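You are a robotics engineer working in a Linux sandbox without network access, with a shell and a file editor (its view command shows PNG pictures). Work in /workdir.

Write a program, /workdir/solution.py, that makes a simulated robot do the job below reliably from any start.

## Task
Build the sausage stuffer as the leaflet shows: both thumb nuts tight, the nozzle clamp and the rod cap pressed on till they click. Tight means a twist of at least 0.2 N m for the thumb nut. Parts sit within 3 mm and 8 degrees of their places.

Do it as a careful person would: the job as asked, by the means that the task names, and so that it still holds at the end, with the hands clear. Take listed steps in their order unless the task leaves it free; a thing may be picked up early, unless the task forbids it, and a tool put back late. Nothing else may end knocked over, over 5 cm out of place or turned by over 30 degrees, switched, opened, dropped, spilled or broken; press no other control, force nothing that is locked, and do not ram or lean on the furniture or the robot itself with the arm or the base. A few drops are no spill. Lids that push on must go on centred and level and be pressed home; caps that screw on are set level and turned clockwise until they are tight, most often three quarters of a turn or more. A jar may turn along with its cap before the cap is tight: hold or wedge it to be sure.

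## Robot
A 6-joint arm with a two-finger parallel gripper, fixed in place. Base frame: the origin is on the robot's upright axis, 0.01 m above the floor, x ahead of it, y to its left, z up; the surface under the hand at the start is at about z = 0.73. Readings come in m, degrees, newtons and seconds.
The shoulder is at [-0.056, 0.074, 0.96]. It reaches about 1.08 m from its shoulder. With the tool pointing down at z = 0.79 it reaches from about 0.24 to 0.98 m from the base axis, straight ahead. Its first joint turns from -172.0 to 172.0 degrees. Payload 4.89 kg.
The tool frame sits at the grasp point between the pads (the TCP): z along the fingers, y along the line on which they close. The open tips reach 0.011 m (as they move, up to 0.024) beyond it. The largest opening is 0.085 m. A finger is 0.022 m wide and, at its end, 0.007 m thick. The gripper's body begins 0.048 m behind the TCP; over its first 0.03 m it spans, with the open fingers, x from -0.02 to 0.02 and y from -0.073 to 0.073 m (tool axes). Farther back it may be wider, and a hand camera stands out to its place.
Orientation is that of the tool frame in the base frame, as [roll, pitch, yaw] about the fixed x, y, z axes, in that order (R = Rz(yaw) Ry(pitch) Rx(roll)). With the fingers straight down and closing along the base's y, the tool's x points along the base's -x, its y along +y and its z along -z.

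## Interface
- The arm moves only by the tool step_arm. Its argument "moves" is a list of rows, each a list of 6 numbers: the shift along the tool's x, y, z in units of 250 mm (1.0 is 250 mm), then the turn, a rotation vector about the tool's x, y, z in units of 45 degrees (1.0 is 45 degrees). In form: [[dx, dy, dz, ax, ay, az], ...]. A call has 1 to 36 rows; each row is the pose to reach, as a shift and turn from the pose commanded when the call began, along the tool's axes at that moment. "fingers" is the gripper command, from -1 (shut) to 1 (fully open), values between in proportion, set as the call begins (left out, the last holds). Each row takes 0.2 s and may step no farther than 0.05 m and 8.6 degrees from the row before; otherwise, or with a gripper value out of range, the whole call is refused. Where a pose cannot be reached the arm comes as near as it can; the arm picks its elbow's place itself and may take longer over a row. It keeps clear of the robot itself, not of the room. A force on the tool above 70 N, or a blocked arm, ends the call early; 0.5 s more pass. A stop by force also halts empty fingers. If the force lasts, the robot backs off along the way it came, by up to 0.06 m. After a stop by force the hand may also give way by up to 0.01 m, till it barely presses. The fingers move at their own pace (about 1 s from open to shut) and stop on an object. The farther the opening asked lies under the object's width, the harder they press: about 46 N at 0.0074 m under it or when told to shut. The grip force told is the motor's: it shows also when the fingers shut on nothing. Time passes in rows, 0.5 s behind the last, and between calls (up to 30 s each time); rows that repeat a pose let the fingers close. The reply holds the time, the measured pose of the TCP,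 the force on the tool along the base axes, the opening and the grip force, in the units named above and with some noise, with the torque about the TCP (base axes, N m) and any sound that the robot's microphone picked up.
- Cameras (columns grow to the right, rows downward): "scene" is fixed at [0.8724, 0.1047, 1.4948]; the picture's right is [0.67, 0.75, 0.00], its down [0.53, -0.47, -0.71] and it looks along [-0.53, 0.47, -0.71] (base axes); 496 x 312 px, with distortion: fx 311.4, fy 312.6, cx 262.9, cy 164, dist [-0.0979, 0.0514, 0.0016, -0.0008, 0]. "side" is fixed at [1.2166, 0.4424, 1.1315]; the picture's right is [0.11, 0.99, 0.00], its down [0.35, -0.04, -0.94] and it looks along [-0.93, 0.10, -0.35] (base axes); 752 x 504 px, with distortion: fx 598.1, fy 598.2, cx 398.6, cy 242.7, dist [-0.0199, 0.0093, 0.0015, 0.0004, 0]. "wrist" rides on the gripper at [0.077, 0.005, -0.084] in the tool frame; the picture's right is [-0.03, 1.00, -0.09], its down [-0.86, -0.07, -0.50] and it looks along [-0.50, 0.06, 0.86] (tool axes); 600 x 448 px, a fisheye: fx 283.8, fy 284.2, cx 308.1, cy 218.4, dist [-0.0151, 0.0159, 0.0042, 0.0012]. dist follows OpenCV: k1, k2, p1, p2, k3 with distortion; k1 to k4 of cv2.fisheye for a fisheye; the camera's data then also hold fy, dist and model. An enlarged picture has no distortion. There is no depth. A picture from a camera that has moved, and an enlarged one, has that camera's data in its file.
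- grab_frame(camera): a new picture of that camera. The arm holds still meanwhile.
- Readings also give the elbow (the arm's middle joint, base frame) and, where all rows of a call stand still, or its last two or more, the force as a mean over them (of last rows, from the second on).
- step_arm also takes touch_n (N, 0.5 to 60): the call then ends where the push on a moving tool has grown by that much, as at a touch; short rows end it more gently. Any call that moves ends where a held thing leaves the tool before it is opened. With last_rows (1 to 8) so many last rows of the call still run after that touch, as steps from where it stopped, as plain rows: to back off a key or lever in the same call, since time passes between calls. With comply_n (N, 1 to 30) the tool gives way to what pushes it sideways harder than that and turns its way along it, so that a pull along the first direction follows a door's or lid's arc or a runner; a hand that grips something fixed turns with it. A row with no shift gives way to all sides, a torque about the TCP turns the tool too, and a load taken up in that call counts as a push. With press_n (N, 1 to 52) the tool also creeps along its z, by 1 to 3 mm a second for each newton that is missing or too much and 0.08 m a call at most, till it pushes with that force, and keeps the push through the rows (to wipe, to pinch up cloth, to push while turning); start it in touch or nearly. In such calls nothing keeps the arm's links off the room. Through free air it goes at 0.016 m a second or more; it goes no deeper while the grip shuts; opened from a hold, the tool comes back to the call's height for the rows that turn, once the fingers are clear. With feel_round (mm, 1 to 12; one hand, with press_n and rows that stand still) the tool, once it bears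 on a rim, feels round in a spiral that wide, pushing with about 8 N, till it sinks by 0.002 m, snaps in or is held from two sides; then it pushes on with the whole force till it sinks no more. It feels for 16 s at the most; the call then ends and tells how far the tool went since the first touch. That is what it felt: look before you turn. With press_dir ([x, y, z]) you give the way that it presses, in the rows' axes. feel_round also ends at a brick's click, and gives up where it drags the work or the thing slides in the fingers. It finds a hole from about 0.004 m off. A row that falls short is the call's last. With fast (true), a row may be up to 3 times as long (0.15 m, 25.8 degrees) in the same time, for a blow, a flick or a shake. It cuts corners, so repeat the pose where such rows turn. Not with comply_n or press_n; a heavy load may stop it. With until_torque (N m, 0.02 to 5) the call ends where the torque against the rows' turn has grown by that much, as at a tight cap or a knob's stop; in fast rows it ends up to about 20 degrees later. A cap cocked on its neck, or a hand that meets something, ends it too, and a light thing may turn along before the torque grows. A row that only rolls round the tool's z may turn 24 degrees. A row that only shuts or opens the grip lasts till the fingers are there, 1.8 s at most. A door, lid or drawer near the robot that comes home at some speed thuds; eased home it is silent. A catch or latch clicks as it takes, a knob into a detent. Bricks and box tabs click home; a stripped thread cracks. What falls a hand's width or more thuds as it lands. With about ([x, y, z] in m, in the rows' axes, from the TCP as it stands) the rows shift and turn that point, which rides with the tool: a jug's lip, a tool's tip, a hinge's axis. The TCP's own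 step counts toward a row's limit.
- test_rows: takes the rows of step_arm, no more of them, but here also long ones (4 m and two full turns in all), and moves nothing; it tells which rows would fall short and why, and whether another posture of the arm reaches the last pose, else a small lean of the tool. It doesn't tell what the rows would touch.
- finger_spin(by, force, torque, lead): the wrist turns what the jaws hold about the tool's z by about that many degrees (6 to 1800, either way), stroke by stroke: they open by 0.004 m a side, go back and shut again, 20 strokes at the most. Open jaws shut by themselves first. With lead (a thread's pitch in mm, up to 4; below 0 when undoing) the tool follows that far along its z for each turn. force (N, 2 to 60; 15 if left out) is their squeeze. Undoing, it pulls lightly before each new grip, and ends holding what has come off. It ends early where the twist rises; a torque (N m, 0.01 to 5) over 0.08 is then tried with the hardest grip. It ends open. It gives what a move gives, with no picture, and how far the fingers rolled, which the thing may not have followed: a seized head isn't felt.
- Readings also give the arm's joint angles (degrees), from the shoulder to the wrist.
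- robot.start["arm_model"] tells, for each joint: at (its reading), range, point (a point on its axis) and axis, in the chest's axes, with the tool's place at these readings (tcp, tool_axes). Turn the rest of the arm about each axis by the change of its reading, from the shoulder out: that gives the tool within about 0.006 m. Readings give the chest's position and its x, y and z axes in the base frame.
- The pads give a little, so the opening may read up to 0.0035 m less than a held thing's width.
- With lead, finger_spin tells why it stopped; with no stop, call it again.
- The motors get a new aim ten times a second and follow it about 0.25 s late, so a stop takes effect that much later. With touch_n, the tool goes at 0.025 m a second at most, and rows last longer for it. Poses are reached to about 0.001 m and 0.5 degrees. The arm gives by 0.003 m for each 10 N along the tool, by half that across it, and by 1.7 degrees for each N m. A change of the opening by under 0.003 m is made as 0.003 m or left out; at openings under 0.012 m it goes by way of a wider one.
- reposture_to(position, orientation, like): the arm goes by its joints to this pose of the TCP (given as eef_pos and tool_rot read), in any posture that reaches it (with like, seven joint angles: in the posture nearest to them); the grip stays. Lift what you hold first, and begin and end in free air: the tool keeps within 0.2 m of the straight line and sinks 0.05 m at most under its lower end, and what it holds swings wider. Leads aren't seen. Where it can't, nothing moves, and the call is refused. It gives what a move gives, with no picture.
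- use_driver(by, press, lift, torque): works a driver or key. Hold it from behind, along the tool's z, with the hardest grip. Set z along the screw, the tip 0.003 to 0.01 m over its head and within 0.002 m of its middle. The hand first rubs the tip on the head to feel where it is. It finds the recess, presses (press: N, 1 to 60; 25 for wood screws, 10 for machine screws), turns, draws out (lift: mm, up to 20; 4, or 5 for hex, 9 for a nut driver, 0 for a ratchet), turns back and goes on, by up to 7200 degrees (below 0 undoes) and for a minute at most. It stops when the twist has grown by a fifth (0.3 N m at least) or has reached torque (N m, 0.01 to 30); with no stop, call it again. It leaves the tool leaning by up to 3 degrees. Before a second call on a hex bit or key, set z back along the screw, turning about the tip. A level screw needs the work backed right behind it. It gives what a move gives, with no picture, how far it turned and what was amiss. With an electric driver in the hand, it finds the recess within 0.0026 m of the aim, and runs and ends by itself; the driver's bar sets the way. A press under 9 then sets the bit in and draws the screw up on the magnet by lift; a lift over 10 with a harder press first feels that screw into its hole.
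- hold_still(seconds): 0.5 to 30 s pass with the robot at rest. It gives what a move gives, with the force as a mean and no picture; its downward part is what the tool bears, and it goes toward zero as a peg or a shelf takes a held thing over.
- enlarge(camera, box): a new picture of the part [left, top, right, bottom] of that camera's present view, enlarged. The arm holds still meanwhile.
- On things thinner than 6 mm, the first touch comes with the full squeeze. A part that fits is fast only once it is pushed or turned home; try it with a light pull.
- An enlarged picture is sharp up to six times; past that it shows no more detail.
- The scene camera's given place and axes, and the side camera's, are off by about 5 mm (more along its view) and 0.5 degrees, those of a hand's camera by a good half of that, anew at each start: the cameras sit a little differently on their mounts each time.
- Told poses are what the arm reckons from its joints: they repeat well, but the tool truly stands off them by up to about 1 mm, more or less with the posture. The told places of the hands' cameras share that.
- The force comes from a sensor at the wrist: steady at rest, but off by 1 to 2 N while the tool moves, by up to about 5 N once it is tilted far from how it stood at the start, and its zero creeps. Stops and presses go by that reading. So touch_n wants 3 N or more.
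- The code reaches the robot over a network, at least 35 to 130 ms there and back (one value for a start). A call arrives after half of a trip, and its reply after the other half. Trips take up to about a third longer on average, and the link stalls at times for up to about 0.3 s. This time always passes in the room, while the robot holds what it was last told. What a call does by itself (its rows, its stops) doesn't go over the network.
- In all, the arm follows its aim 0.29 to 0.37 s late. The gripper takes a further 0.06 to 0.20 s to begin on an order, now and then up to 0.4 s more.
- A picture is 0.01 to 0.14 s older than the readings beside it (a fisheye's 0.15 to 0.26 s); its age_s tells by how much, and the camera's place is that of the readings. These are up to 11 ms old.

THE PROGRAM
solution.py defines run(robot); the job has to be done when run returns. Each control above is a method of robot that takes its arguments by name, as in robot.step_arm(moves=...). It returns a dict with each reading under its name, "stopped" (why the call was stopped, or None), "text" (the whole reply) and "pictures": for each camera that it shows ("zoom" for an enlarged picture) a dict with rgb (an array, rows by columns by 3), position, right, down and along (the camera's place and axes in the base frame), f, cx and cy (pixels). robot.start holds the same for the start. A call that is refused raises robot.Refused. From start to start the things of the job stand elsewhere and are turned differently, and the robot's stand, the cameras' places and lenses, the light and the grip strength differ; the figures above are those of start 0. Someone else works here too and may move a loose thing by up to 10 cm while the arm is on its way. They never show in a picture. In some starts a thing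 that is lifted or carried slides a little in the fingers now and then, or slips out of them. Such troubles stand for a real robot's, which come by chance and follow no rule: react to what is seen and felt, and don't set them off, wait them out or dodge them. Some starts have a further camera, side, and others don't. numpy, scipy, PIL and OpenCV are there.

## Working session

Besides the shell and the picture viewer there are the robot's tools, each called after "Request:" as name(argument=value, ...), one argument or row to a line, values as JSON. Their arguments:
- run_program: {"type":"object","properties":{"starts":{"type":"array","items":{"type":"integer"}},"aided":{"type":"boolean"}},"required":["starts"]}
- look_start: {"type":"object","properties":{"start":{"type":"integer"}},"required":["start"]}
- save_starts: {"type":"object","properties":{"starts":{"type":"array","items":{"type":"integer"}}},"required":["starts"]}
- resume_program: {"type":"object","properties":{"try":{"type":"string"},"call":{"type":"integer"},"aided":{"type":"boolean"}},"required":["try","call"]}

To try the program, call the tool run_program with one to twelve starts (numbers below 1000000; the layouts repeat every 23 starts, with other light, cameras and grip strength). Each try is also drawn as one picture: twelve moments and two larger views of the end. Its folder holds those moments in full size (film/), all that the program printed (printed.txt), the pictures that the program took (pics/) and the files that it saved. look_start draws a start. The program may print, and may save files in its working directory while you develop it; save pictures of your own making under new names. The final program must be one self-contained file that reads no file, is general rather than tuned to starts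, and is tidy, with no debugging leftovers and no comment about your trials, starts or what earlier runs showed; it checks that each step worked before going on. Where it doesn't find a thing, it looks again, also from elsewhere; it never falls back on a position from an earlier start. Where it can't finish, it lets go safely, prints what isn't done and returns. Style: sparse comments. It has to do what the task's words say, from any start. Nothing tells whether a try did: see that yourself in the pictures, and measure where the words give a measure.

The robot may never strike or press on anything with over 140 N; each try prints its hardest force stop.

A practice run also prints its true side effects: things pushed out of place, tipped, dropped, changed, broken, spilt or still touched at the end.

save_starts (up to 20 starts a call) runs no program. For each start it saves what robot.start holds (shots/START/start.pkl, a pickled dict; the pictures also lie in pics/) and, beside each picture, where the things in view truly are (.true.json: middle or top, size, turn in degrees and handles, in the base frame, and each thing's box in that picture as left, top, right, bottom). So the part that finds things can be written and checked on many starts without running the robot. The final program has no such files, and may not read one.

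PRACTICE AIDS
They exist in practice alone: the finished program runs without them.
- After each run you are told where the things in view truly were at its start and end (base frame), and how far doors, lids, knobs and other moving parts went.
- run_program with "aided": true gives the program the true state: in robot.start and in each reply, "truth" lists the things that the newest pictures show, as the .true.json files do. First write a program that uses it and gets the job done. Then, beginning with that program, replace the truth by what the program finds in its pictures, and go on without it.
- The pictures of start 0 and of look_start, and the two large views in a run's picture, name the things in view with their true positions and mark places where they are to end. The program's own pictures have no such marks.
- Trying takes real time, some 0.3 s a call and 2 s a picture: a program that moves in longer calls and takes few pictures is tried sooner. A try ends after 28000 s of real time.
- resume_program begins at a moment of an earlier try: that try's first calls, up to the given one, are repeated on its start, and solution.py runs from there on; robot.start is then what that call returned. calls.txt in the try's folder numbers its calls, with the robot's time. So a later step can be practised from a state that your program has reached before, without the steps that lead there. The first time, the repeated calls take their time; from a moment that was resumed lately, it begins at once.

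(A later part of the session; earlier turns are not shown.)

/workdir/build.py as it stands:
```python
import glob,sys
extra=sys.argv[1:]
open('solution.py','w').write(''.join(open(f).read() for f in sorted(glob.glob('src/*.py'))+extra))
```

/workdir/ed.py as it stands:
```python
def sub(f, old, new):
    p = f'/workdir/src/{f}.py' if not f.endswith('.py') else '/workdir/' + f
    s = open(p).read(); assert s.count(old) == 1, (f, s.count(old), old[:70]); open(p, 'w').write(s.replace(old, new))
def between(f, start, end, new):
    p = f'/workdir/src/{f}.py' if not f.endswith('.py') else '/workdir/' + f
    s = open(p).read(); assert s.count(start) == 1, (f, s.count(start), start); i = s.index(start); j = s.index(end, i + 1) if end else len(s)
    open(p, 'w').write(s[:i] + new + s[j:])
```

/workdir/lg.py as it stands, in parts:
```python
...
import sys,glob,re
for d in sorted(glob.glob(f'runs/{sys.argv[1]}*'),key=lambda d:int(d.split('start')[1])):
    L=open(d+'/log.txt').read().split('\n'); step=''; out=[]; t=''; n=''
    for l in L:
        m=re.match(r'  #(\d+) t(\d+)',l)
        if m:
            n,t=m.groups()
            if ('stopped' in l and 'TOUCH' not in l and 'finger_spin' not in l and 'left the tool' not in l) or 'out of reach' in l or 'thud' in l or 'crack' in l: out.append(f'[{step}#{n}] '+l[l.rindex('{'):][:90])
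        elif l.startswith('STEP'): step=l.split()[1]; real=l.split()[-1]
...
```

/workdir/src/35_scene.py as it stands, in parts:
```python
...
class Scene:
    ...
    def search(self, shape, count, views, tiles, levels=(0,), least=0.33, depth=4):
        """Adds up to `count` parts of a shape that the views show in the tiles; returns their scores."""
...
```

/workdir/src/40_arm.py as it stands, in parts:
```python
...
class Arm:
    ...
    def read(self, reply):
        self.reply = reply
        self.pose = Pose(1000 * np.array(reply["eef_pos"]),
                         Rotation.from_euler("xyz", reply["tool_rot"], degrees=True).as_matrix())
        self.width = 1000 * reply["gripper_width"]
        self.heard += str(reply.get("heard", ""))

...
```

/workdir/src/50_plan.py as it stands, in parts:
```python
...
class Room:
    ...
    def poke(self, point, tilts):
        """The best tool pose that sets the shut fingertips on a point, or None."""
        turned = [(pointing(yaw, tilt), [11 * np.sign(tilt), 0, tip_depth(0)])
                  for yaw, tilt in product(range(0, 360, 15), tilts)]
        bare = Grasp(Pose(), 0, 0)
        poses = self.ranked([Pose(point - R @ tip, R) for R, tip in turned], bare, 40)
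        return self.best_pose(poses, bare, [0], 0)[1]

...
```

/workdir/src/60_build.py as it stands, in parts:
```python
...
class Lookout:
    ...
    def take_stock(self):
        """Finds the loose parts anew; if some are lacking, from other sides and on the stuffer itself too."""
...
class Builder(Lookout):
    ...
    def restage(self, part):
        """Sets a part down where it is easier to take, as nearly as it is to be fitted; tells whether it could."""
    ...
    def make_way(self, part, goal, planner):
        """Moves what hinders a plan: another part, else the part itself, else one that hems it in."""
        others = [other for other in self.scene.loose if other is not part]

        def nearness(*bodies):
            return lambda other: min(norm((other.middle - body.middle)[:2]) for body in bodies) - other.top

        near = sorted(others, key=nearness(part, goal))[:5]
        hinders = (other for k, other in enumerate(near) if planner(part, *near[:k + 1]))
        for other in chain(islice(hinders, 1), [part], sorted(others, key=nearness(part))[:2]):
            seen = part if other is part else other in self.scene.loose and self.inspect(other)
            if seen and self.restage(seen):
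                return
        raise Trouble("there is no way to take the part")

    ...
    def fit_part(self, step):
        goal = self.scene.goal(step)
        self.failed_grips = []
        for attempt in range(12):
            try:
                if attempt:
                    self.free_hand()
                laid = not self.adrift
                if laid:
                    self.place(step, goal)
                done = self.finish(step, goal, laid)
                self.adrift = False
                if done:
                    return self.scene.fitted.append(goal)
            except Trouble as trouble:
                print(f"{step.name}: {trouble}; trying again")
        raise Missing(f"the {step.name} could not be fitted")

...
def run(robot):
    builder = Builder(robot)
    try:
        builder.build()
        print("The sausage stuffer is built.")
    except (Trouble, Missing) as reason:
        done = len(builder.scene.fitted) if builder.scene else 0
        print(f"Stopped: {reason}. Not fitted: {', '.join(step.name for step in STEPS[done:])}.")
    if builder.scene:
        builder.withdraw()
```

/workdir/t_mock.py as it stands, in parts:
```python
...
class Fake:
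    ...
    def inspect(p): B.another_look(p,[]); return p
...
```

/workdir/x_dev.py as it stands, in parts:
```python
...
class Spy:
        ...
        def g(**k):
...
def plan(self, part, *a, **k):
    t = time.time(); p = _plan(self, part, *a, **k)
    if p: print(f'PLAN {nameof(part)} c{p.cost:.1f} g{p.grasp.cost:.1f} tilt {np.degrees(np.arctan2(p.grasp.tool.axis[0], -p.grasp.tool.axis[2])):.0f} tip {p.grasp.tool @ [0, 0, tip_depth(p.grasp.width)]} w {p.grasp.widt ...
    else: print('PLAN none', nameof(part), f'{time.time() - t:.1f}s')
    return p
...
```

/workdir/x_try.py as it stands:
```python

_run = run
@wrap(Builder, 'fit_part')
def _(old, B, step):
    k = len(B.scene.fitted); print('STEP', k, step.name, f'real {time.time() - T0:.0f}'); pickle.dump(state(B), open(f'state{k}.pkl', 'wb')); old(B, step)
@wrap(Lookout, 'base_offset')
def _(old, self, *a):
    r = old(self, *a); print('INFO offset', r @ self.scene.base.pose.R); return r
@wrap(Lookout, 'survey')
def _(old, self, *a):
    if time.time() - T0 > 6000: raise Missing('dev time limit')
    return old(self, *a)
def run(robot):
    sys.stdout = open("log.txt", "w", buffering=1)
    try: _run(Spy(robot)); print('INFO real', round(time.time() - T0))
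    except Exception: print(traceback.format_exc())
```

```bash
cd /workdir; export OMP_NUM_THREADS=1 OPENBLAS_NUM_THREADS=1; python3 - <<'E'
from ed import *
sub('60_build','''            seen = part if other is part else other in self.scene.loose and self.inspect(other)
            if seen and self.restage(seen):
                return
''','''            if other in self.scene.loose:
                seen = part if other is part else self.inspect(other)
                if not seen:
                    return self.take_stock()
                if self.restage(seen):
                    return None
''')
sub('50_plan','for R, tip in turned], bare, 40)','for R, tip in turned], bare, 130)')
E
python3 t_mock.py 4 | sed 's/| NOPOKE //g; s/| poke //g'; python3 build.py x_dev.py x_try.py && python3 -c "import solution"
```

```text
4: white 4.9 | clamp 3.3 | gaske 4.1 | pisto 2.6 | seal 12.9 | disc 7.0 | barre 6.9 | sleev 4.2 | sleev 4.2 | yoke 4.8 | bush 4.0 | washe 5.9 | washe 5.9 | nut 3.9 | nut 3.2 | buffe 3.8 | palm  3.8 | cap 3.9 | blue  2.4 | yello 2.5 calls 491 rows 3690 37s
```

Request:
run_program(
  starts=[0,24,25,3,4,5,6,30,46,49,50,51],
)

```text
start 0: the program ran to its end; ended at 2086 s after 1016 calls; force stops 2, the hardest at 70 N; side effects: none; picture: runs/017_start0/film.png
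truly, at the start (base frame, m): barrel gasket middle [0.197, 0.692, 0.749], turned 5.0 degrees; stuffer piston middle [0.521, 0.718, 0.816], turned 50.0 degrees; piston seal middle [0.64, 0.73, 0.75], turned 5.0 degrees; piston disc middle [0.048, 0.563, 0.747], turned -92.0 degrees; steel barrel middle [0.085, 0.701, 0.784], turned -52.0 degrees; spacer sleeve middle [0.63, 0.523, 0.774], turned 62.0 degrees; spacer sleeve middle [0.341, 0.436, 0.766], turned -27.0 degrees; stuffer yoke middle [0.579, 0.632, 0.752], turned 178.0 degrees; guide bush middle [0.691, 0.529, 0.749], turned 176.0 degrees; steel washer middle [0.514, 0.508, 0.748], turned 5.0 degrees; steel washer middle [0.565, 0.514, 0.748], turned -168.0 degrees; rubber buffer middle [0.267, 0.458, 0.745], turned 6.0 degrees; palm grip middle [0.206, 0.53, 0.747], turned 137.0 degrees; white nozzle middle [0.092, 0.508, 0.777], turned 75.0 degrees; yellow nozzle middle [0.16, 0.426, 0.768], turned -14.0 degrees; blue nozzle middle [0.064, 0.445, 0.777], turned -3.0 degrees
truly, at the end (base frame, m): barrel gasket middle [0.373, 0.651, 0.785], turned -6.0 degrees; stuffer piston middle [0.373, 0.651, 0.875], turned 54.0 degrees; piston seal middle [0.373, 0.651, 0.809], turned 8.0 degrees; piston disc middle [0.373, 0.651, 0.821], turned -41.0 degrees; steel barrel middle [0.373, 0.651, 0.833], turned -98.0 degrees; spacer sleeve middle [0.442, 0.657, 0.843], turned 82.0 degrees; spacer sleeve middle [0.305, 0.646, 0.843], turned -23.0 degrees; stuffer yoke middle [0.374, 0.651, 0.884], turned -176.0 degrees; guide bush middle [0.373, 0.652, 0.889], turned -167.0 degrees; steel washer middle [0.44, 0.656, 0.891], turned -25.0 degrees; steel washer middle [0.306, 0.646, 0.891], turned 154.0 degrees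; rubber buffer middle [0.373, 0.651, 0.906], turned 18.0 degrees; palm grip middle [0.373, 0.651, 0.933], turned 129.0 degrees; white nozzle middle [0.382, 0.558, 0.765], turned 7.0 degrees; yellow nozzle middle [0.16, 0.426, 0.768], turned -14.0 degrees; blue nozzle middle [0.064, 0.445, 0.777], turned -3.0 degrees

start 24: the program ran to its end; ended at 1635 s after 746 calls; force stops 0; side effects: none; picture: runs/017_start24/film.png
truly, at the start (base frame, m): barrel gasket middle [0.392, 0.555, 0.757], turned -1.0 degrees; stuffer piston middle [0.728, 0.568, 0.824], turned -12.0 degrees; piston seal middle [0.838, 0.553, 0.758], turned -1.0 degrees; piston disc middle [0.269, 0.468, 0.755], turned -138.0 degrees; steel barrel middle [0.239, 0.634, 0.788], turned -90.0 degrees; spacer sleeve middle [0.517, 0.285, 0.773], turned -15.0 degrees; spacer sleeve middle [0.924, 0.396, 0.773], turned -153.0 degrees; stuffer yoke middle [0.807, 0.452, 0.76], turned 18.0 degrees; guide bush middle [0.567, 0.328, 0.756], turned 31.0 degrees; steel washer middle [0.691, 0.342, 0.755], turned -1.0 degrees; steel washer middle [0.743, 0.342, 0.755], turned -1.0 degrees; rubber buffer middle [0.889, 0.349, 0.753], turned -9.0 degrees; palm grip middle [0.349, 0.44, 0.755], turned 126.0 degrees; white nozzle middle [0.276, 0.33, 0.784], turned -176.0 degrees; yellow nozzle middle [0.34, 0.287, 0.776], turned -178.0 degrees; blue nozzle middle [0.342, 0.342, 0.784], turned 162.0 degrees
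truly, at the end (base frame, m): barrel gasket middle [0.565, 0.499, 0.793], turned -5.0 degrees; stuffer piston middle [0.564, 0.498, 0.883], turned 1.0 degrees; piston seal middle [0.564, 0.498, 0.817], turned -4.0 degrees; piston disc middle [0.564, 0.498, 0.829], turned -60.0 degrees; steel barrel middle [0.564, 0.498, 0.841], turned -131.0 degrees; spacer sleeve middle [0.633, 0.498, 0.851], turned 1.0 degrees; spacer sleeve middle [0.496, 0.499, 0.851], turned -137.0 degrees; stuffer yoke middle [0.565, 0.499, 0.892], turned -1.0 degrees; guide bush middle [0.565, 0.498, 0.897], turned 30.0 degrees; steel washer middle [0.632, 0.498, 0.899], turned -60.0 degrees; steel washer middle [0.496, 0.498, 0.899], turned -32.0 degrees; rubber buffer middle [0.564, 0.498, 0.914], turned 1.0 degrees; palm grip middle [0.564, 0.498, 0.941], turned 111.0 degrees; white nozzle middle [0.564, 0.404, 0.773], turned 179.0 degrees; yellow nozzle middle [0.49, 0.428, 0.796], turned -28.0 degrees; blue nozzle middle [0.639, 0.426, 0.796], turned -78.0 degrees

start 25: the program ran to its end; ended at 2764 s after 968 calls; force stops 0; side effects: none; picture: runs/017_start25/film.png
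truly, at the start (base frame, m): barrel gasket middle [0.302, 0.576, 0.752], turned 5.0 degrees; stuffer piston middle [0.638, 0.624, 0.819], turned 128.0 degrees; piston seal middle [0.75, 0.62, 0.753], turned 5.0 degrees; piston disc middle [0.141, 0.472, 0.748], turned 97.0 degrees; steel barrel middle [0.198, 0.578, 0.787], turned 138.0 degrees; spacer sleeve middle [0.536, 0.34, 0.768], turned 95.0 degrees; spacer sleeve middle [0.499, 0.39, 0.777], turned 31.0 degrees; stuffer yoke middle [0.718, 0.523, 0.754], turned -156.0 degrees; guide bush middle [0.786, 0.425, 0.751], turned -104.0 degrees; steel washer middle [0.624, 0.398, 0.75], turned 6.0 degrees; steel washer middle [0.678, 0.399, 0.75], turned -1.0 degrees; rubber buffer middle [0.633, 0.343, 0.739], turned -55.0 degrees; palm grip middle [0.38, 0.37, 0.75], turned -107.0 degrees; white nozzle middle [0.28, 0.406, 0.779], turned 155.0 degrees; yellow nozzle middle [0.325, 0.459, 0.779], turned -10.0 degrees; blue nozzle middle [0.221, 0.46, 0.779], turned -110.0 degrees
truly, at the end (base frame, m): barrel gasket middle [0.475, 0.538, 0.788], turned -153.0 degrees; stuffer piston middle [0.475, 0.539, 0.879], turned 118.0 degrees; piston seal middle [0.475, 0.539, 0.812], turned 13.0 degrees; piston disc middle [0.475, 0.539, 0.825], turned 41.0 degrees; steel barrel middle [0.475, 0.538, 0.837], turned 168.0 degrees; spacer sleeve middle [0.407, 0.533, 0.846], turned 104.0 degrees; spacer sleeve middle [0.544, 0.545, 0.846], turned 36.0 degrees; stuffer yoke middle [0.475, 0.539, 0.888], turned -175.0 degrees; guide bush middle [0.475, 0.539, 0.893], turned -84.0 degrees; steel washer middle [0.544, 0.545, 0.895], turned -34.0 degrees; steel washer middle [0.407, 0.533, 0.895], turned -39.0 degrees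; rubber buffer middle [0.633, 0.341, 0.739], turned -56.0 degrees; palm grip middle [0.321, 0.492, 0.75], turned -90.0 degrees; white nozzle middle [0.483, 0.445, 0.768], turned 4.0 degrees; yellow nozzle middle [0.722, 0.414, 0.779], turned -37.0 degrees; blue nozzle middle [0.225, 0.468, 0.779], turned -111.0 degrees

start 3: the program ran to its end; ended at 1594 s after 737 calls; force stops 0; side effects: none; picture: runs/017_start3/film.png
truly, at the start (base frame, m): barrel gasket middle [0.344, 0.646, 0.766], turned -3.0 degrees; stuffer piston middle [0.693, 0.65, 0.835], turned 50.0 degrees; piston seal middle [0.8, 0.626, 0.767], turned -3.0 degrees; piston disc middle [0.193, 0.564, 0.764], turned 99.0 degrees; steel barrel middle [0.167, 0.717, 0.798], turned -149.0 degrees; spacer sleeve middle [0.426, 0.408, 0.792], turned 30.0 degrees; spacer sleeve middle [0.784, 0.348, 0.783], turned 126.0 degrees; stuffer yoke middle [0.721, 0.528, 0.769], turned -177.0 degrees; guide bush middle [0.632, 0.368, 0.757], turned 74.0 degrees; steel washer middle [0.638, 0.413, 0.765], turned 19.0 degrees; steel washer middle [0.698, 0.412, 0.765], turned 172.0 degrees; rubber buffer middle [0.756, 0.431, 0.762], turned 14.0 degrees; palm grip middle [0.356, 0.527, 0.764], turned 82.0 degrees; white nozzle middle [0.293, 0.41, 0.795], turned 70.0 degrees; yellow nozzle middle [0.24, 0.508, 0.795], turned 94.0 degrees; blue nozzle middle [0.153, 0.471, 0.786], turned 161.0 degrees
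truly, at the end (base frame, m): barrel gasket middle [0.515, 0.582, 0.803], turned -50.0 degrees; stuffer piston middle [0.516, 0.582, 0.896], turned 31.0 degrees; piston seal middle [0.516, 0.582, 0.828], turned 38.0 degrees; piston disc middle [0.515, 0.582, 0.84], turned -128.0 degrees; steel barrel middle [0.516, 0.581, 0.853], turned 133.0 degrees; spacer sleeve middle [0.585, 0.58, 0.862], turned 28.0 degrees; spacer sleeve middle [0.445, 0.584, 0.862], turned 153.0 degrees; stuffer yoke middle [0.515, 0.582, 0.905], turned -2.0 degrees; guide bush middle [0.515, 0.582, 0.91], turned 87.0 degrees; steel washer middle [0.584, 0.579, 0.912], turned -13.0 degrees; steel washer middle [0.445, 0.584, 0.912], turned 124.0 degrees; rubber buffer middle [0.516, 0.583, 0.927], turned -4.0 degrees; palm grip middle [0.516, 0.582, 0.955], turned 78.0 degrees; white nozzle middle [0.512, 0.486, 0.783], turned 176.0 degrees; yellow nozzle middle [0.437, 0.512, 0.806], turned 76.0 degrees; blue nozzle middle [0.589, 0.505, 0.806], turned -126.0 degrees

start 4: the program ran to its end; ended at 1537 s after 704 calls; force stops 0; side effects: stuffer buffer is still touched; stuffer buffer was dropped, not set down; picture: runs/017_start4/film.png
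truly, at the start (base frame, m): barrel gasket middle [0.242, 0.733, 0.754], turned 5.0 degrees; stuffer piston middle [0.559, 0.778, 0.821], turned 177.0 degrees; piston seal middle [0.686, 0.775, 0.755], turned 5.0 degrees; piston disc middle [0.147, 0.633, 0.752], turned -93.0 degrees; steel barrel middle [0.121, 0.818, 0.785], turned 1.0 degrees; spacer sleeve middle [0.467, 0.486, 0.771], turned 142.0 degrees; spacer sleeve middle [0.618, 0.602, 0.78], turned 49.0 degrees; stuffer yoke middle [0.645, 0.679, 0.757], turned 5.0 degrees; guide bush middle [0.532, 0.491, 0.745], turned 35.0 degrees; steel washer middle [0.564, 0.548, 0.753], turned 0.0 degrees; steel washer middle [0.614, 0.559, 0.753], turned 7.0 degrees; rubber buffer middle [0.448, 0.546, 0.75], turned 105.0 degrees; palm grip middle [0.186, 0.465, 0.749], turned -61.0 degrees; white nozzle middle [0.063, 0.612, 0.773], turned 89.0 degrees; yellow nozzle middle [0.127, 0.523, 0.782], turned -80.0 degrees; blue nozzle middle [0.267, 0.504, 0.782], turned 165.0 degrees
truly, at the end (base frame, m): barrel gasket middle [0.416, 0.692, 0.79], turned -154.0 degrees; stuffer piston middle [0.417, 0.693, 0.881], turned 168.0 degrees; piston seal middle [0.417, 0.693, 0.814], turned 39.0 degrees; piston disc middle [0.417, 0.693, 0.827], turned -47.0 degrees; steel barrel middle [0.418, 0.692, 0.839], turned -22.0 degrees; spacer sleeve middle [0.348, 0.686, 0.848], turned 147.0 degrees; spacer sleeve middle [0.485, 0.698, 0.848], turned 68.0 degrees; stuffer yoke middle [0.417, 0.693, 0.889], turned -175.0 degrees; guide bush middle [0.416, 0.693, 0.895], turned 57.0 degrees; steel washer middle [0.485, 0.699, 0.897], turned -40.0 degrees; steel washer middle [0.349, 0.686, 0.897], turned -31.0 degrees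; rubber buffer middle [0.028, 0.13, 0.147], turned -70.0 degrees; palm grip middle [0.186, 0.465, 0.749], turned -61.0 degrees; white nozzle middle [0.425, 0.599, 0.77], turned -176.0 degrees; yellow nozzle middle [0.127, 0.523, 0.782], turned -80.0 degrees; blue nozzle middle [0.267, 0.504, 0.782], turned 165.0 degrees

start 5: the program ran to its end; ended at 1094 s after 529 calls; force stops 1, the hardest at 70 N; side effects: none; picture: runs/017_start5/film.png
truly, at the start (base frame, m): barrel gasket middle [0.363, 0.593, 0.754], turned -2.0 degrees; stuffer piston middle [0.709, 0.591, 0.822], turned 163.0 degrees; piston seal middle [0.815, 0.576, 0.755], turned -2.0 degrees; piston disc middle [0.197, 0.477, 0.752], turned -109.0 degrees; steel barrel middle [0.241, 0.613, 0.789], turned 67.0 degrees; spacer sleeve middle [0.744, 0.361, 0.78], turned -33.0 degrees; spacer sleeve middle [0.516, 0.347, 0.78], turned 95.0 degrees; stuffer yoke middle [0.779, 0.484, 0.757], turned -174.0 degrees; guide bush middle [0.838, 0.434, 0.754], turned 101.0 degrees; steel washer middle [0.662, 0.369, 0.753], turned -178.0 degrees; steel washer middle [0.711, 0.37, 0.753], turned 158.0 degrees; rubber buffer middle [0.577, 0.325, 0.746], turned 127.0 degrees; palm grip middle [0.381, 0.469, 0.752], turned -95.0 degrees; white nozzle middle [0.36, 0.324, 0.773], turned 80.0 degrees; yellow nozzle middle [0.604, 0.363, 0.782], turned -45.0 degrees; blue nozzle middle [0.425, 0.321, 0.773], turned -66.0 degrees
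truly, at the end (base frame, m): barrel gasket middle [0.535, 0.532, 0.791], turned -13.0 degrees; stuffer piston middle [0.535, 0.532, 0.882], turned 159.0 degrees; piston seal middle [0.535, 0.531, 0.815], turned -1.0 degrees; piston disc middle [0.536, 0.531, 0.827], turned -26.0 degrees; steel barrel middle [0.535, 0.531, 0.84], turned 83.0 degrees; spacer sleeve middle [0.466, 0.534, 0.849], turned -4.0 degrees; spacer sleeve middle [0.605, 0.529, 0.849], turned 94.0 degrees; stuffer yoke middle [0.536, 0.531, 0.891], turned 178.0 degrees; guide bush middle [0.535, 0.531, 0.897], turned 126.0 degrees; steel washer middle [0.65, 0.392, 0.745], turned -143.0 degrees; steel washer middle [0.711, 0.37, 0.753], turned 158.0 degrees; rubber buffer middle [0.577, 0.325, 0.746], turned 127.0 degrees; palm grip middle [0.381, 0.469, 0.752], turned -95.0 degrees; white nozzle middle [0.531, 0.436, 0.77], turned 176.0 degrees; yellow nozzle middle [0.275, 0.539, 0.782], turned 45.0 degrees; blue nozzle middle [0.425, 0.321, 0.773], turned -66.0 degrees

start 6: the program ran to its end; ended at 1726 s after 718 calls; force stops 0; side effects: none; picture: runs/017_start6/film.png
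truly, at the start (base frame, m): barrel gasket middle [0.342, 0.606, 0.754], turned 4.0 degrees; stuffer piston middle [0.663, 0.638, 0.82], turned -123.0 degrees; piston seal middle [0.778, 0.639, 0.755], turned 4.0 degrees; piston disc middle [0.232, 0.502, 0.752], turned 50.0 degrees; steel barrel middle [0.2, 0.674, 0.784], turned -2.0 degrees; spacer sleeve middle [0.636, 0.369, 0.77], turned -178.0 degrees; spacer sleeve middle [0.756, 0.491, 0.778], turned -169.0 degrees; stuffer yoke middle [0.755, 0.531, 0.756], turned -177.0 degrees; guide bush middle [0.867, 0.593, 0.745], turned 85.0 degrees; steel washer middle [0.651, 0.422, 0.752], turned 4.0 degrees; steel washer middle [0.702, 0.426, 0.752], turned 4.0 degrees; rubber buffer middle [0.589, 0.401, 0.75], turned -146.0 degrees; palm grip middle [0.188, 0.351, 0.749], turned -50.0 degrees; white nozzle middle [0.32, 0.345, 0.772], turned 12.0 degrees; yellow nozzle middle [0.392, 0.434, 0.781], turned -71.0 degrees; blue nozzle middle [0.153, 0.546, 0.772], turned -159.0 degrees
truly, at the end (base frame, m): barrel gasket middle [0.514, 0.565, 0.789], turned -6.0 degrees; stuffer piston middle [0.515, 0.565, 0.877], turned -109.0 degrees; piston seal middle [0.514, 0.564, 0.813], turned 52.0 degrees; piston disc middle [0.514, 0.564, 0.825], turned 9.0 degrees; steel barrel middle [0.514, 0.564, 0.836], turned -38.0 degrees; spacer sleeve middle [0.448, 0.56, 0.846], turned -159.0 degrees; spacer sleeve middle [0.582, 0.568, 0.846], turned -164.0 degrees; stuffer yoke middle [0.515, 0.564, 0.886], turned -176.0 degrees; guide bush middle [0.515, 0.564, 0.891], turned 64.0 degrees; steel washer middle [0.581, 0.569, 0.893], turned -46.0 degrees; steel washer middle [0.447, 0.56, 0.893], turned -26.0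 degrees; rubber buffer middle [0.515, 0.564, 0.908], turned -141.0 degrees; palm grip middle [0.515, 0.565, 0.934], turned -75.0 degrees; white nozzle middle [0.52, 0.473, 0.769], turned 6.0 degrees; yellow nozzle middle [0.447, 0.489, 0.792], turned -65.0 degrees; blue nozzle middle [0.591, 0.499, 0.792], turned -66.0 degrees

start 30: the program ran to its end; ended at 2233 s after 1070 calls; force stops 1, the hardest at 70 N; side effects: none; picture: runs/017_start30/film.png
truly, at the start (base frame, m): barrel gasket middle [0.438, 0.64, 0.757], turned -4.0 degrees; stuffer piston middle [0.808, 0.631, 0.825], turned -152.0 degrees; piston seal middle [0.894, 0.612, 0.758], turned -4.0 degrees; piston disc middle [0.313, 0.582, 0.755], turned -8.0 degrees; steel barrel middle [0.298, 0.671, 0.792], turned 169.0 degrees; spacer sleeve middle [0.599, 0.436, 0.782], turned 153.0 degrees; spacer sleeve middle [0.944, 0.337, 0.774], turned -86.0 degrees; stuffer yoke middle [0.839, 0.498, 0.757], turned 147.0 degrees; guide bush middle [0.888, 0.344, 0.75], turned 121.0 degrees; steel washer middle [0.73, 0.404, 0.755], turned -8.0 degrees; steel washer middle [0.787, 0.405, 0.755], turned 18.0 degrees; rubber buffer middle [0.966, 0.446, 0.744], turned -146.0 degrees; palm grip middle [0.417, 0.52, 0.755], turned 111.0 degrees; white nozzle middle [0.374, 0.449, 0.785], turned -101.0 degrees; yellow nozzle middle [0.346, 0.376, 0.776], turned -100.0 degrees; blue nozzle middle [0.261, 0.418, 0.785], turned 117.0 degrees
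truly, at the end (base frame, m): barrel gasket middle [0.61, 0.571, 0.794], turned -88.0 degrees; stuffer piston middle [0.61, 0.572, 0.886], turned -150.0 degrees; piston seal middle [0.61, 0.572, 0.818], turned 23.0 degrees; piston disc middle [0.61, 0.572, 0.831], turned 35.0 degrees; steel barrel middle [0.611, 0.571, 0.843], turned 170.0 degrees; spacer sleeve middle [0.68, 0.568, 0.853], turned 147.0 degrees; spacer sleeve middle [0.54, 0.577, 0.853], turned -64.0 degrees; stuffer yoke middle [0.611, 0.572, 0.895], turned -4.0 degrees; guide bush middle [0.61, 0.572, 0.901], turned -78.0 degrees; steel washer middle [0.68, 0.567, 0.902], turned -68.0 degrees; steel washer middle [0.541, 0.577, 0.902], turned -28.0 degrees; rubber buffer middle [0.61, 0.572, 0.918], turned -121.0 degrees; palm grip middle [0.61, 0.572, 0.945], turned 108.0 degrees; white nozzle middle [0.605, 0.476, 0.773], turned -6.0 degrees; yellow nozzle middle [0.53, 0.504, 0.797], turned -102.0 degrees; blue nozzle middle [0.681, 0.495, 0.797], turned -156.0 degrees

start 46: the program ran to its end; ended at 2062 s after 976 calls; force stops 0; side effects: none; picture: runs/017_start46/film.png
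truly, at the start (base frame, m): barrel gasket middle [0.197, 0.692, 0.749], turned 5.0 degrees; stuffer piston middle [0.521, 0.718, 0.816], turned 50.0 degrees; piston seal middle [0.64, 0.73, 0.75], turned 5.0 degrees; piston disc middle [0.048, 0.563, 0.747], turned -92.0 degrees; steel barrel middle [0.085, 0.701, 0.784], turned -52.0 degrees; spacer sleeve middle [0.63, 0.523, 0.774], turned 62.0 degrees; spacer sleeve middle [0.341, 0.436, 0.766], turned -27.0 degrees; stuffer yoke middle [0.579, 0.632, 0.752], turned 178.0 degrees; guide bush middle [0.691, 0.529, 0.749], turned 176.0 degrees; steel washer middle [0.514, 0.508, 0.748], turned 5.0 degrees; steel washer middle [0.565, 0.514, 0.748], turned -168.0 degrees; rubber buffer middle [0.267, 0.458, 0.745], turned 6.0 degrees; palm grip middle [0.206, 0.53, 0.747], turned 137.0 degrees; white nozzle middle [0.092, 0.508, 0.777], turned 75.0 degrees; yellow nozzle middle [0.16, 0.426, 0.768], turned -14.0 degrees; blue nozzle middle [0.064, 0.445, 0.777], turned -3.0 degrees
truly, at the end (base frame, m): barrel gasket middle [0.374, 0.65, 0.785], turned 174.0 degrees; stuffer piston middle [0.374, 0.651, 0.875], turned 54.0 degrees; piston seal middle [0.374, 0.651, 0.809], turned 19.0 degrees; piston disc middle [0.373, 0.651, 0.821], turned -30.0 degrees; steel barrel middle [0.373, 0.65, 0.833], turned 56.0 degrees; spacer sleeve middle [0.442, 0.657, 0.843], turned 83.0 degrees; spacer sleeve middle [0.306, 0.644, 0.843], turned -22.0 degrees; stuffer yoke middle [0.374, 0.651, 0.884], turned -175.0 degrees; guide bush middle [0.374, 0.651, 0.889], turned -161.0 degrees; steel washer middle [0.441, 0.656, 0.891], turned -20.0 degrees; steel washer middle [0.305, 0.644, 0.891], turned 154.0 degrees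; rubber buffer middle [0.374, 0.65, 0.906], turned 3.0 degrees; palm grip middle [0.374, 0.651, 0.933], turned 128.0 degrees; white nozzle middle [0.383, 0.557, 0.765], turned 8.0 degrees; yellow nozzle middle [0.306, 0.573, 0.788], turned -24.0 degrees; blue nozzle middle [0.454, 0.586, 0.788], turned 62.0 degrees

start 49: the program ran to its end; ended at 2303 s after 1110 calls; force stops 0; side effects: none; picture: runs/017_start49/film.png
truly, at the start (base frame, m): barrel gasket middle [0.344, 0.646, 0.766], turned -3.0 degrees; stuffer piston middle [0.693, 0.65, 0.835], turned 50.0 degrees; piston seal middle [0.8, 0.626, 0.767], turned -3.0 degrees; piston disc middle [0.193, 0.564, 0.764], turned 99.0 degrees; steel barrel middle [0.168, 0.716, 0.798], turned -150.0 degrees; spacer sleeve middle [0.426, 0.408, 0.792], turned 30.0 degrees; spacer sleeve middle [0.784, 0.348, 0.783], turned 126.0 degrees; stuffer yoke middle [0.721, 0.528, 0.769], turned -177.0 degrees; guide bush middle [0.632, 0.368, 0.757], turned 74.0 degrees; steel washer middle [0.638, 0.413, 0.765], turned 19.0 degrees; steel washer middle [0.698, 0.412, 0.765], turned 172.0 degrees; rubber buffer middle [0.756, 0.431, 0.762], turned 14.0 degrees; palm grip middle [0.356, 0.527, 0.764], turned 82.0 degrees; white nozzle middle [0.293, 0.41, 0.795], turned 70.0 degrees; yellow nozzle middle [0.24, 0.508, 0.795], turned 94.0 degrees; blue nozzle middle [0.153, 0.471, 0.786], turned 161.0 degrees
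truly, at the end (base frame, m): barrel gasket middle [0.516, 0.583, 0.803], turned -17.0 degrees; stuffer piston middle [0.517, 0.582, 0.896], turned 31.0 degrees; piston seal middle [0.517, 0.582, 0.828], turned 37.0 degrees; piston disc middle [0.516, 0.581, 0.84], turned -39.0 degrees; steel barrel middle [0.516, 0.582, 0.853], turned 135.0 degrees; spacer sleeve middle [0.587, 0.58, 0.862], turned 27.0 degrees; spacer sleeve middle [0.447, 0.585, 0.862], turned 154.0 degrees; stuffer yoke middle [0.517, 0.582, 0.905], turned -2.0 degrees; guide bush middle [0.517, 0.582, 0.91], turned 89.0 degrees; steel washer middle [0.587, 0.579, 0.912], turned -11.0 degrees; steel washer middle [0.447, 0.585, 0.912], turned 123.0 degrees; rubber buffer middle [0.517, 0.582, 0.927], turned 13.0 degrees; palm grip middle [0.517, 0.582, 0.955], turned 80.0 degrees; white nozzle middle [0.512, 0.486, 0.783], turned 175.0 degrees; yellow nozzle middle [0.24, 0.508, 0.795], turned 94.0 degrees; blue nozzle middle [0.153, 0.471, 0.786], turned 161.0 degrees

start 50: the program ran to its end; ended at 45 s after 25 calls; force stops 0; side effects: none; picture: runs/017_start50/film.png
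truly, at the start (base frame, m): barrel gasket middle [0.242, 0.733, 0.754], turned 5.0 degrees; stuffer piston middle [0.559, 0.778, 0.821], turned 177.0 degrees; piston seal middle [0.686, 0.775, 0.755], turned 5.0 degrees; piston disc middle [0.147, 0.633, 0.752], turned -93.0 degrees; steel barrel middle [0.122, 0.81, 0.786], turned 1.0 degrees; spacer sleeve middle [0.467, 0.486, 0.771], turned 142.0 degrees; spacer sleeve middle [0.618, 0.602, 0.78], turned 49.0 degrees; stuffer yoke middle [0.645, 0.679, 0.757], turned 5.0 degrees; guide bush middle [0.532, 0.491, 0.745], turned 35.0 degrees; steel washer middle [0.564, 0.548, 0.753], turned 0.0 degrees; steel washer middle [0.614, 0.559, 0.753], turned 7.0 degrees; rubber buffer middle [0.448, 0.546, 0.75], turned 105.0 degrees; palm grip middle [0.186, 0.465, 0.749], turned -61.0 degrees; white nozzle middle [0.063, 0.612, 0.773], turned 89.0 degrees; yellow nozzle middle [0.127, 0.523, 0.782], turned -80.0 degrees; blue nozzle middle [0.267, 0.504, 0.782], turned 165.0 degrees
truly, at the end (base frame, m): barrel gasket middle [0.242, 0.733, 0.754], turned 5.0 degrees; stuffer piston middle [0.559, 0.778, 0.821], turned 177.0 degrees; piston seal middle [0.686, 0.775, 0.755], turned 5.0 degrees; piston disc middle [0.147, 0.633, 0.752], turned -93.0 degrees; steel barrel middle [0.122, 0.81, 0.786], turned 1.0 degrees; spacer sleeve middle [0.467, 0.486, 0.771], turned 142.0 degrees; spacer sleeve middle [0.618, 0.602, 0.78], turned 49.0 degrees; stuffer yoke middle [0.645, 0.679, 0.757], turned 5.0 degrees; guide bush middle [0.532, 0.491, 0.745], turned 35.0 degrees; steel washer middle [0.564, 0.548, 0.753], turned 0.0 degrees; steel washer middle [0.614, 0.559, 0.753], turned 7.0 degrees; rubber buffer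 middle [0.448, 0.546, 0.75], turned 105.0 degrees; palm grip middle [0.186, 0.465, 0.749], turned -61.0 degrees; white nozzle middle [0.063, 0.612, 0.773], turned 89.0 degrees; yellow nozzle middle [0.127, 0.523, 0.782], turned -80.0 degrees; blue nozzle middle [0.267, 0.504, 0.782], turned 165.0 degrees

start 51: the program ran to its end; ended at 3026 s after 1118 calls; force stops 0; side effects: none; picture: runs/017_start51/film.png
truly, at the start (base frame, m): barrel gasket middle [0.363, 0.593, 0.754], turned -2.0 degrees; stuffer piston middle [0.709, 0.591, 0.822], turned 163.0 degrees; piston seal middle [0.815, 0.576, 0.755], turned -2.0 degrees; piston disc middle [0.198, 0.477, 0.752], turned -109.0 degrees; steel barrel middle [0.242, 0.613, 0.789], turned 67.0 degrees; spacer sleeve middle [0.744, 0.361, 0.78], turned -33.0 degrees; spacer sleeve middle [0.516, 0.347, 0.78], turned 95.0 degrees; stuffer yoke middle [0.779, 0.483, 0.757], turned -174.0 degrees; guide bush middle [0.838, 0.434, 0.754], turned 101.0 degrees; steel washer middle [0.662, 0.369, 0.753], turned -178.0 degrees; steel washer middle [0.711, 0.37, 0.753], turned 158.0 degrees; rubber buffer middle [0.577, 0.325, 0.746], turned 127.0 degrees; palm grip middle [0.381, 0.469, 0.752], turned -95.0 degrees; white nozzle middle [0.36, 0.323, 0.773], turned 80.0 degrees; yellow nozzle middle [0.604, 0.363, 0.782], turned -45.0 degrees; blue nozzle middle [0.425, 0.321, 0.773], turned -66.0 degrees
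truly, at the end (base frame, m): barrel gasket middle [0.535, 0.53, 0.791], turned -18.0 degrees; stuffer piston middle [0.536, 0.53, 0.882], turned -170.0 degrees; piston seal middle [0.536, 0.53, 0.815], turned -157.0 degrees; piston disc middle [0.535, 0.531, 0.827], turned -32.0 degrees; steel barrel middle [0.536, 0.531, 0.84], turned -15.0 degrees; spacer sleeve middle [0.466, 0.533, 0.849], turned -5.0 degrees; spacer sleeve middle [0.606, 0.527, 0.849], turned 92.0 degrees; stuffer yoke middle [0.536, 0.531, 0.891], turned 178.0 degrees; guide bush middle [0.536, 0.531, 0.897], turned 127.0 degrees; steel washer middle [0.594, 0.481, 0.756], turned -111.0 degrees; steel washer middle [0.747, 0.403, 0.745], turned 22.0 degrees; rubber buffer middle [0.76, 0.367, 0.75], turned -146.0 degrees; palm grip middle [0.381, 0.469, 0.752], turned -95.0 degrees; white nozzle middle [0.531, 0.435, 0.77], turned 176.0 degrees; yellow nozzle middle [0.294, 0.531, 0.782], turned -45.0 degrees; blue nozzle middle [0.616, 0.372, 0.782], turned -123.0 degrees
```

```bash
cd /workdir; cat > tr.py <<'E'
"""tr.py RUN : troubles only"""
import sys,glob,re
from itertools import groupby
for d in sorted(glob.glob(f'runs/{sys.argv[1]}*'),key=lambda d:int(d.split('start')[1])):
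    out=[];step='-';n=t=real=0
    for l in open(d+'/log.txt').read().split('\n'):
        m=re.match(r'  #(\d+) t(\d+)',l)
        if m:
            n,t=m.groups()
            if 'thud' in l or 'crack' in l: out.append((f'{step}#{n}','THUD'))
            if re.search('above 70|blocked|out of reach',l): out.append((f'{step}#{n}','FORCE/REACH'))
        elif l.startswith('STEP'): step=l.split()[1]; real=l.split()[-1]
        elif l.startswith('INFO real'): real=l.split()[-1]
        elif l.startswith('SEE') and 'FAILED' in l and ' load ' not in l: out.append((f'{step}#{n}',l[4:l.index('FAILED')]+'X'))
        elif l.startswith('PLAN none'): out.append((f'{step}#{n}','noplan'))
        elif l.strip() and not l.startswith(('SEE','PLAN','SINK','SEARCH','INFO','    ')): out.append((f'{step}#{n}',l.replace('; trying again','').replace('the ','').split(' Not fitted')[0][:110]))
    G=[(list(g)) for k,g in groupby(out,key=lambda p:p[1])]; mx=int(sys.argv[2]) if len(sys.argv)>2 else 12
    S=[f'[{g[0][0]}] {g[0][1]}'+(f' x{len(g)}' if len(g)>1 else '') for g in G]
    print(f'== {d[9:]} t={t} real={real}:',' '.join(S if len(S)<=mx else S[:mx-2]+['...']+S[-2:]))
E
python3 tr.py 017
```

```text
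== start0 t=2086 real=6108: [17#1011] Stopped: cap could not be fitted.
== start3 t=1594 real=4234: [2#179] gasket: part does not go in [15#560] buffer: part is no longer where it was [15#566] inspect buffer X [19#732] The sausage stuffer is built.
== start4 t=1537 real=4762: [15#499] buffer: part slipped out of fingers [15#504] inspect buffer X x3 [15#699] Stopped: a part is nowhere to be seen. [15#704] THUD
== start5 t=1094 real=2037: [11#365] washer: part slipped out of fingers [11#377] washer: fingers missed part x2 [11#401] washer: part slipped out of fingers [11#406] noplan [11#435] washer: fingers missed part x5 [11#498] washer: part slipped out of fingers [11#512] washer: fingers missed part x2 [11#525] Stopped: washer could not be fitted.
== start6 t=1726 real=4729: [2#146] over gasket X [9#344] THUD [9#344] yoke: part slipped out of fingers [9#351] over yoke X [19#713] The sausage stuffer is built.
== start24 t=1635 real=4948: [2#172] gasket: part does not go in [9#374] THUD [9#374] yoke: part slipped out of fingers [9#381] over yoke X [19#741] The sausage stuffer is built.
== start25 t=2764 real=6149: [4#183] seal: part slipped out of fingers [4#190] over seal X [14#557] over nut X [14#597] noplan x36 [14#645] inspect nut X [14#682] noplan x36 [14#725] nut: there is no way to bring part to its place [14#730] noplan x72 [14#816] nut: there is no way to bring part to its place [14#821] noplan x72 ... [14#963] inspect nut X [14#963] Stopped: dev time limit.
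== start30 t=2233 real=6013: [0#74] noplan [2#172] gasket: part slipped out of fingers [2#180] over gasket X [19#1065] The sausage stuffer is built.
== start46 t=2062 real=5813: [4#224] seal: part does not go in [19#971] The sausage stuffer is built.
== start49 t=2302 real=6299: [15#515] THUD [15#515] buffer: part slipped out of fingers [15#523] over buffer X [17#1105] Stopped: cap could not be fitted.
== start50 t=45 real=53: [-#19] Stopped: base could not be measured.
== start51 t=3026 real=5253: [4#225] seal: part does not go in [11#441] washer: part slipped out of fingers [11#454] THUD [11#454] washer: part slipped out of fingers [11#462] over washer X [11#501] noplan x72 [11#590] washer: there is no way to bring part to its place [11#595] noplan x18 [11#609] washer: fingers missed part [11#616] noplan x18 ... [11#1114] washer: there is no way to bring part to its place [11#1114] Stopped: washer could not be fitted.
```

```bash
cd /workdir; for s in 0 3 6 24 30 46 49; do echo "== $s"; awk '/STEP 17/,/STEP 18/' runs/017_start$s/log.txt | grep -E "SEE over|SINK|heard|70 N" | sed -E "s/ T\[[^]]*\]//; s/ at \[[^]]*\]//; s/ +/ /g; s/'//g; s/ tint.*//" | cut -c1-110 | (head -6; echo ...; tail -2); done; n=$(awk '/STEP 17/,/SINK/' runs/017_start0/log.txt | grep -o "#[0-9]*" | tail -1 | tr -d '#'); ./sl 017_start0 $((n-3)) $((n+22)) 140
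```

```text
== 0
 #523 t1292 23 p[745.5 534.5 860.8] F[-0.4 -0.5 -1.7] w61.6 g0 {stops so far: 2, the hardest at 70 N}
 #525 t1295 14 p[638.1 625.1 861.1] F[-0.4 -0.7 -1.6] w61.6 g0 {stops so far: 2, the hardest at 70 N}
 #527 t1298 1 {fingers: -0.18} p[638.1 625.1 861.1] F[-0.1 -1. -1.6] w34.8 g0 {stops so far: 2, the hardest at
 #528 t1301 14 p[679.6 573.6 792.6] F[-0.5 -0.5 -1.8] w34.8 g0 {stops so far: 2, the hardest at 70 N}
 #530 t1303 5 {touch_n: 6.0} p[679.9 573.6 767.8] F[-0.6 -0.9 -1.8] w34.8 g0 {stops so far: 2, the hardest at 
 #531 t1305 4 {fingers: -1.0} p[679.8 573.6 767.8] F[-0.5 -1. -1.6] w18.8 g46 {stops so far: 2, the hardest at
...
 #1015 t2084 1 {touch_n: 25} p[ 372.2 651.4 1056.9] F[-1.5 -0.8 -1.9] w50.8 g0 {stops so far: 2, the hardest a
 #1016 t2086 3 {fingers: 1.0} p[ 372.2 651.4 1056.9] F[-1.4 -0.8 -1.9] w85.2 g0 {stops so far: 2, the hardest 
== 3
 #679 t1488 4 {touch_n: 7} p[514. 581.6 993.1] F[-0.9 -0.4 0.4] w19.2 g96 {stopped: "stopped in row 4: TOUCH",
SINK True h 1.0
SEE over cap [683] d[-1.9 1. -0.5] rot[ 0.6 -0.5 -0. ] tilt 0.8 sup 0.74
...
== 6
SINK True h 0.5
SEE over cap [646] d[0.7 0.6 0.7] rot[ 0.6 -0.6 0. ] tilt 0.8 sup 0.81
SEE over cap [653] d[0.7 0.6 0.9] rot[ 0.5 -0.5 -0. ] tilt 0.6 sup 0.79
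 #659 t1620 8 {press_n: 25} p[514.6 563.2 982.9] F[-1.1 -3.3 22.6] w0.0 g39 {heard: snap}
SEE over cap [663] d[ 0.8 0.3 -0.2] rot[ 0.4 -0.4 -0. ] tilt 0.4 sup 0.77
...
== 24
SINK True h 0.5
SEE over cap [678] d[ 0.6 -0.8 0.2] rot[ 0.5 -0.6 -0. ] tilt 0.8 sup 0.83
 #685 t1527 8 {press_n: 38} p[564.1 497.3 990. ] F[-4.5 -3.3 35.8] w0.0 g21 {heard: snap}
SEE over cap [689] d[ 0.3 -0.5 -0.2] rot[ 0.1 0.1 -0. ] tilt 0.1 sup 0.81
...
== 30
 #686 t1625 21 p[792.1 336. 865.8] F[-0.5 2. 0.7] w62.9 g0 {stops so far: 1, the hardest at 70 N}
 #688 t1629 14 p[699.1 442.2 865.9] F[-0.7 1.9 0.9] w62.9 g0 {stops so far: 1, the hardest at 70 N}
 #690 t1631 1 {fingers: -0.17} p[699.1 442.2 865.9] F[-0.5 1.8 0.9] w36.0 g0 {stops so far: 1, the hardest at 
 #691 t1636 21 p[742.5 378.5 799.4] F[-0.6 1.9 0.8] w36.0 g0 {stops so far: 1, the hardest at 70 N}
 #693 t1637 5 {touch_n: 6.0} p[742.7 378.6 774.8] F[-0.5 1.4 0.9] w36.0 g0 {stops so far: 1, the hardest at 70
 #694 t1640 4 {fingers: -1.0} p[742.7 378.6 774.8] F[-0.8 1.7 1.2] w19.1 g75 {stops so far: 1, the hardest at 
...
 #1015 t2140 5 {fingers: 0.18} p[ 609.8 572.5 1040.1] F[-0.6 1.4 0.5] w49.9 g0 {stops so far: 1, the hardest a
SEE over cap [1016] d[-0.4 0. -0. ] rot[ 0.1 0.1 -0. ] tilt 0.3 sup 0.75
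== 46
SINK True h 0.1
SEE over cap [626] d[ 0.5 -0.2 0.8] rot[ 0.3 -0.2 -0. ] tilt 0.5 sup 0.84
SEE over cap [633] d[0.6 0. 0.8] rot[ 0.4 -0.1 -0. ] tilt 0.4 sup 0.84
SEE over cap [640] d[ 0.6 -0.2 0.7] rot[ 0.3 -0.2 -0. ] tilt 0.4 sup 0.84
SINK True h 0.4
SEE over cap [667] d[ 0.4 -0.2 0.6] rot[ 0.4 -0.2 0. ] tilt 0.5 sup 0.84
...
== 49
SINK True h 0.2
SEE over cap [641] d[-1. 0.9 0.2] rot[ 0.6 -0.4 -0. ] tilt 0.8 sup 0.78
SEE over cap [648] d[-1.1 0.8 0.5] rot[ 0.4 -0.2 -0. ] tilt 0.4 sup 0.78
SEE over cap [655] d[-1.2 0.8 0.3] rot[ 0.4 -0.2 -0. ] tilt 0.4 sup 0.78
SINK True h 1.0
SEE over cap [682] d[-1. 0.5 0.3] rot[ 0.5 -0.3 0. ] tilt 0.6 sup 0.77
...
 #540 t1318 1 {tn: 6.0} p[373.5 651.3 987. ] F[-0.8 -0.6 -1.5] w18.8 g46 {stops so far: 2, the hardest at 70 N}
 #541 t1320 5 {tn: 7} p[373.9 651.6 978.5] F[-0.8 -0.6 -1.4] w18.8 g46 {stops so far: 2, the hardest at 70 N}
 #542 t1321 1 {tn: 7} p[373.8 651.2 976.3] F[-0.6 -0.6 -1.5] w18.8 g46 {stops so far: 2, the hardest at 70 N}
 #543 t1322 4 {tn: 7} p[373.8 651.4 972.7] F[-1. -1. 4.5] w18.8 g45 {stops so far: 2, the hardest at 70 N}
SINK True h 0.3
 #544 t1324 3 {fingers: -0.37} p[373.8 651.3 972.8] F[-0.6 -0.6 -1.1] w26.4 g0 {stops so far: 2, the hardest at 70 N}
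 #545 t1326 3 p[373.8 651.3 978.7] F[ 0.1 -0.2 -1.6] w26.4 g0 {stops so far: 2, the hardest at 70 N}
 #546 t1328 7 p[ 373.7 651.3 1009.1] F[-0.6 -0.5 -1.8] w26.4 g0 {stops so far: 2, the hardest at 70 N}
SEE over cap [547] at [373.3 651.2 952.4] d[0. 0.6 0.4] rot[ 0.4 -0.6 0. ] tilt 0.7 sup 0.87 tint 0.90
 #548 t1330 8 p[ 373.3 651.1 1054.7] F[-0.7 -0.6 -1.8] w26.4 g0 {stops so far: 2, the hardest at 70 N}
 #549 t1332 3 {fingers: -1.0} p[ 373.3 651.1 1054.7] F[-0.7 -0.5 -1.8] w0.0 g37 {stops so far: 2, the hardest at 70 N}
 #550 t1334 7 p[373.5 651.1 994.7] F[-0.4 -0.2 -1.6] w0.0 g37 {stops so far: 2, the hardest at 70 N}
 #551 t1336 7 {tn: 6.0} p[373.8 651.3 983.9] F[-1. -0.5 2.2] w0.0 g36 {stops so far: 2, the hardest at 70 N}
 #552 t1338 5 p[ 373.3 651.4 1027.3] F[-1.1 -0.7 -2. ] w0.0 g37 {stops so far: 2, the hardest at 70 N}
 #553 t1341 5 {fingers: 0.18} p[ 373.3 651.4 1027.2] F[-1.1 -0.4 -1.9] w49.6 g0 {stops so far: 2, the hardest at 70 N}
SEE over cap [554] at [373.3 651.3 952.7] d[0. 0.6 0.7] rot[ 0.5 -0.4 -0. ] tilt 0.7 sup 0.88 tint 0.91
 #555 t1343 6 p[ 372.8 650.8 1055.1] F[-0.9 -0.5 -1.9] w49.6 g0 {stops so far: 2, the hardest at 70 N}
 #556 t1345 3 {fingers: -1.0} p[ 372.8 650.8 1055.2] F[-0.9 -0.4 -2.1] w0.0 g37 {stops so far: 2, the hardest at 70 N}
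 #557 t1347 7 p[373.2 651.1 995.5] F[-0.5 -0.4 -1.3] w0.0 g37 {stops so far: 2, the hardest at 70 N}
 #558 t1349 7 {tn: 6.0} p[373.1 651.2 984. ] F[-0.6 -0.7 2.3] w0.0 g36 {stops so far: 2, the hardest at 70 N}
 #559 t1351 5 p[ 373. 650.8 1027.7] F[-0.7 -0.1 -1.9] w0.0 g37 {stops so far: 2, the hardest at 70 N}
 #560 t1354 5 {fingers: 0.18} p[ 373. 650.8 1027.8] F[-0.6 -0.1 -2. ] w50.4 g0 {stops so far: 2, the hardest at 70 N}
SEE over cap [561] at [373.3 651.3 952.8] d[0.1 0.6 0.8] rot[ 0.5 -0.4 -0. ] tilt 0.6 sup 0.87 tint 0.90
 #562 t1356 7 {tn: 25} p[ 373. 650.7 1057. ] F[-0.5 -0.5 -1.7] w50.4 g0 {stops so far: 2, the hardest at 70 N}
 #563 t1358 5 p[ 373. 650.8 1056.8] F[-0.6 -0.6 -1.7] w50.4 g0 {stops so far: 2, the hardest at 70 N}
 #564 t1361 12 p[ 444.9 623.8 1066.3] F[-0.3 -0.2 -1.5] w50.4 g0 {stops so far: 2, the hardest at 70 N}
```

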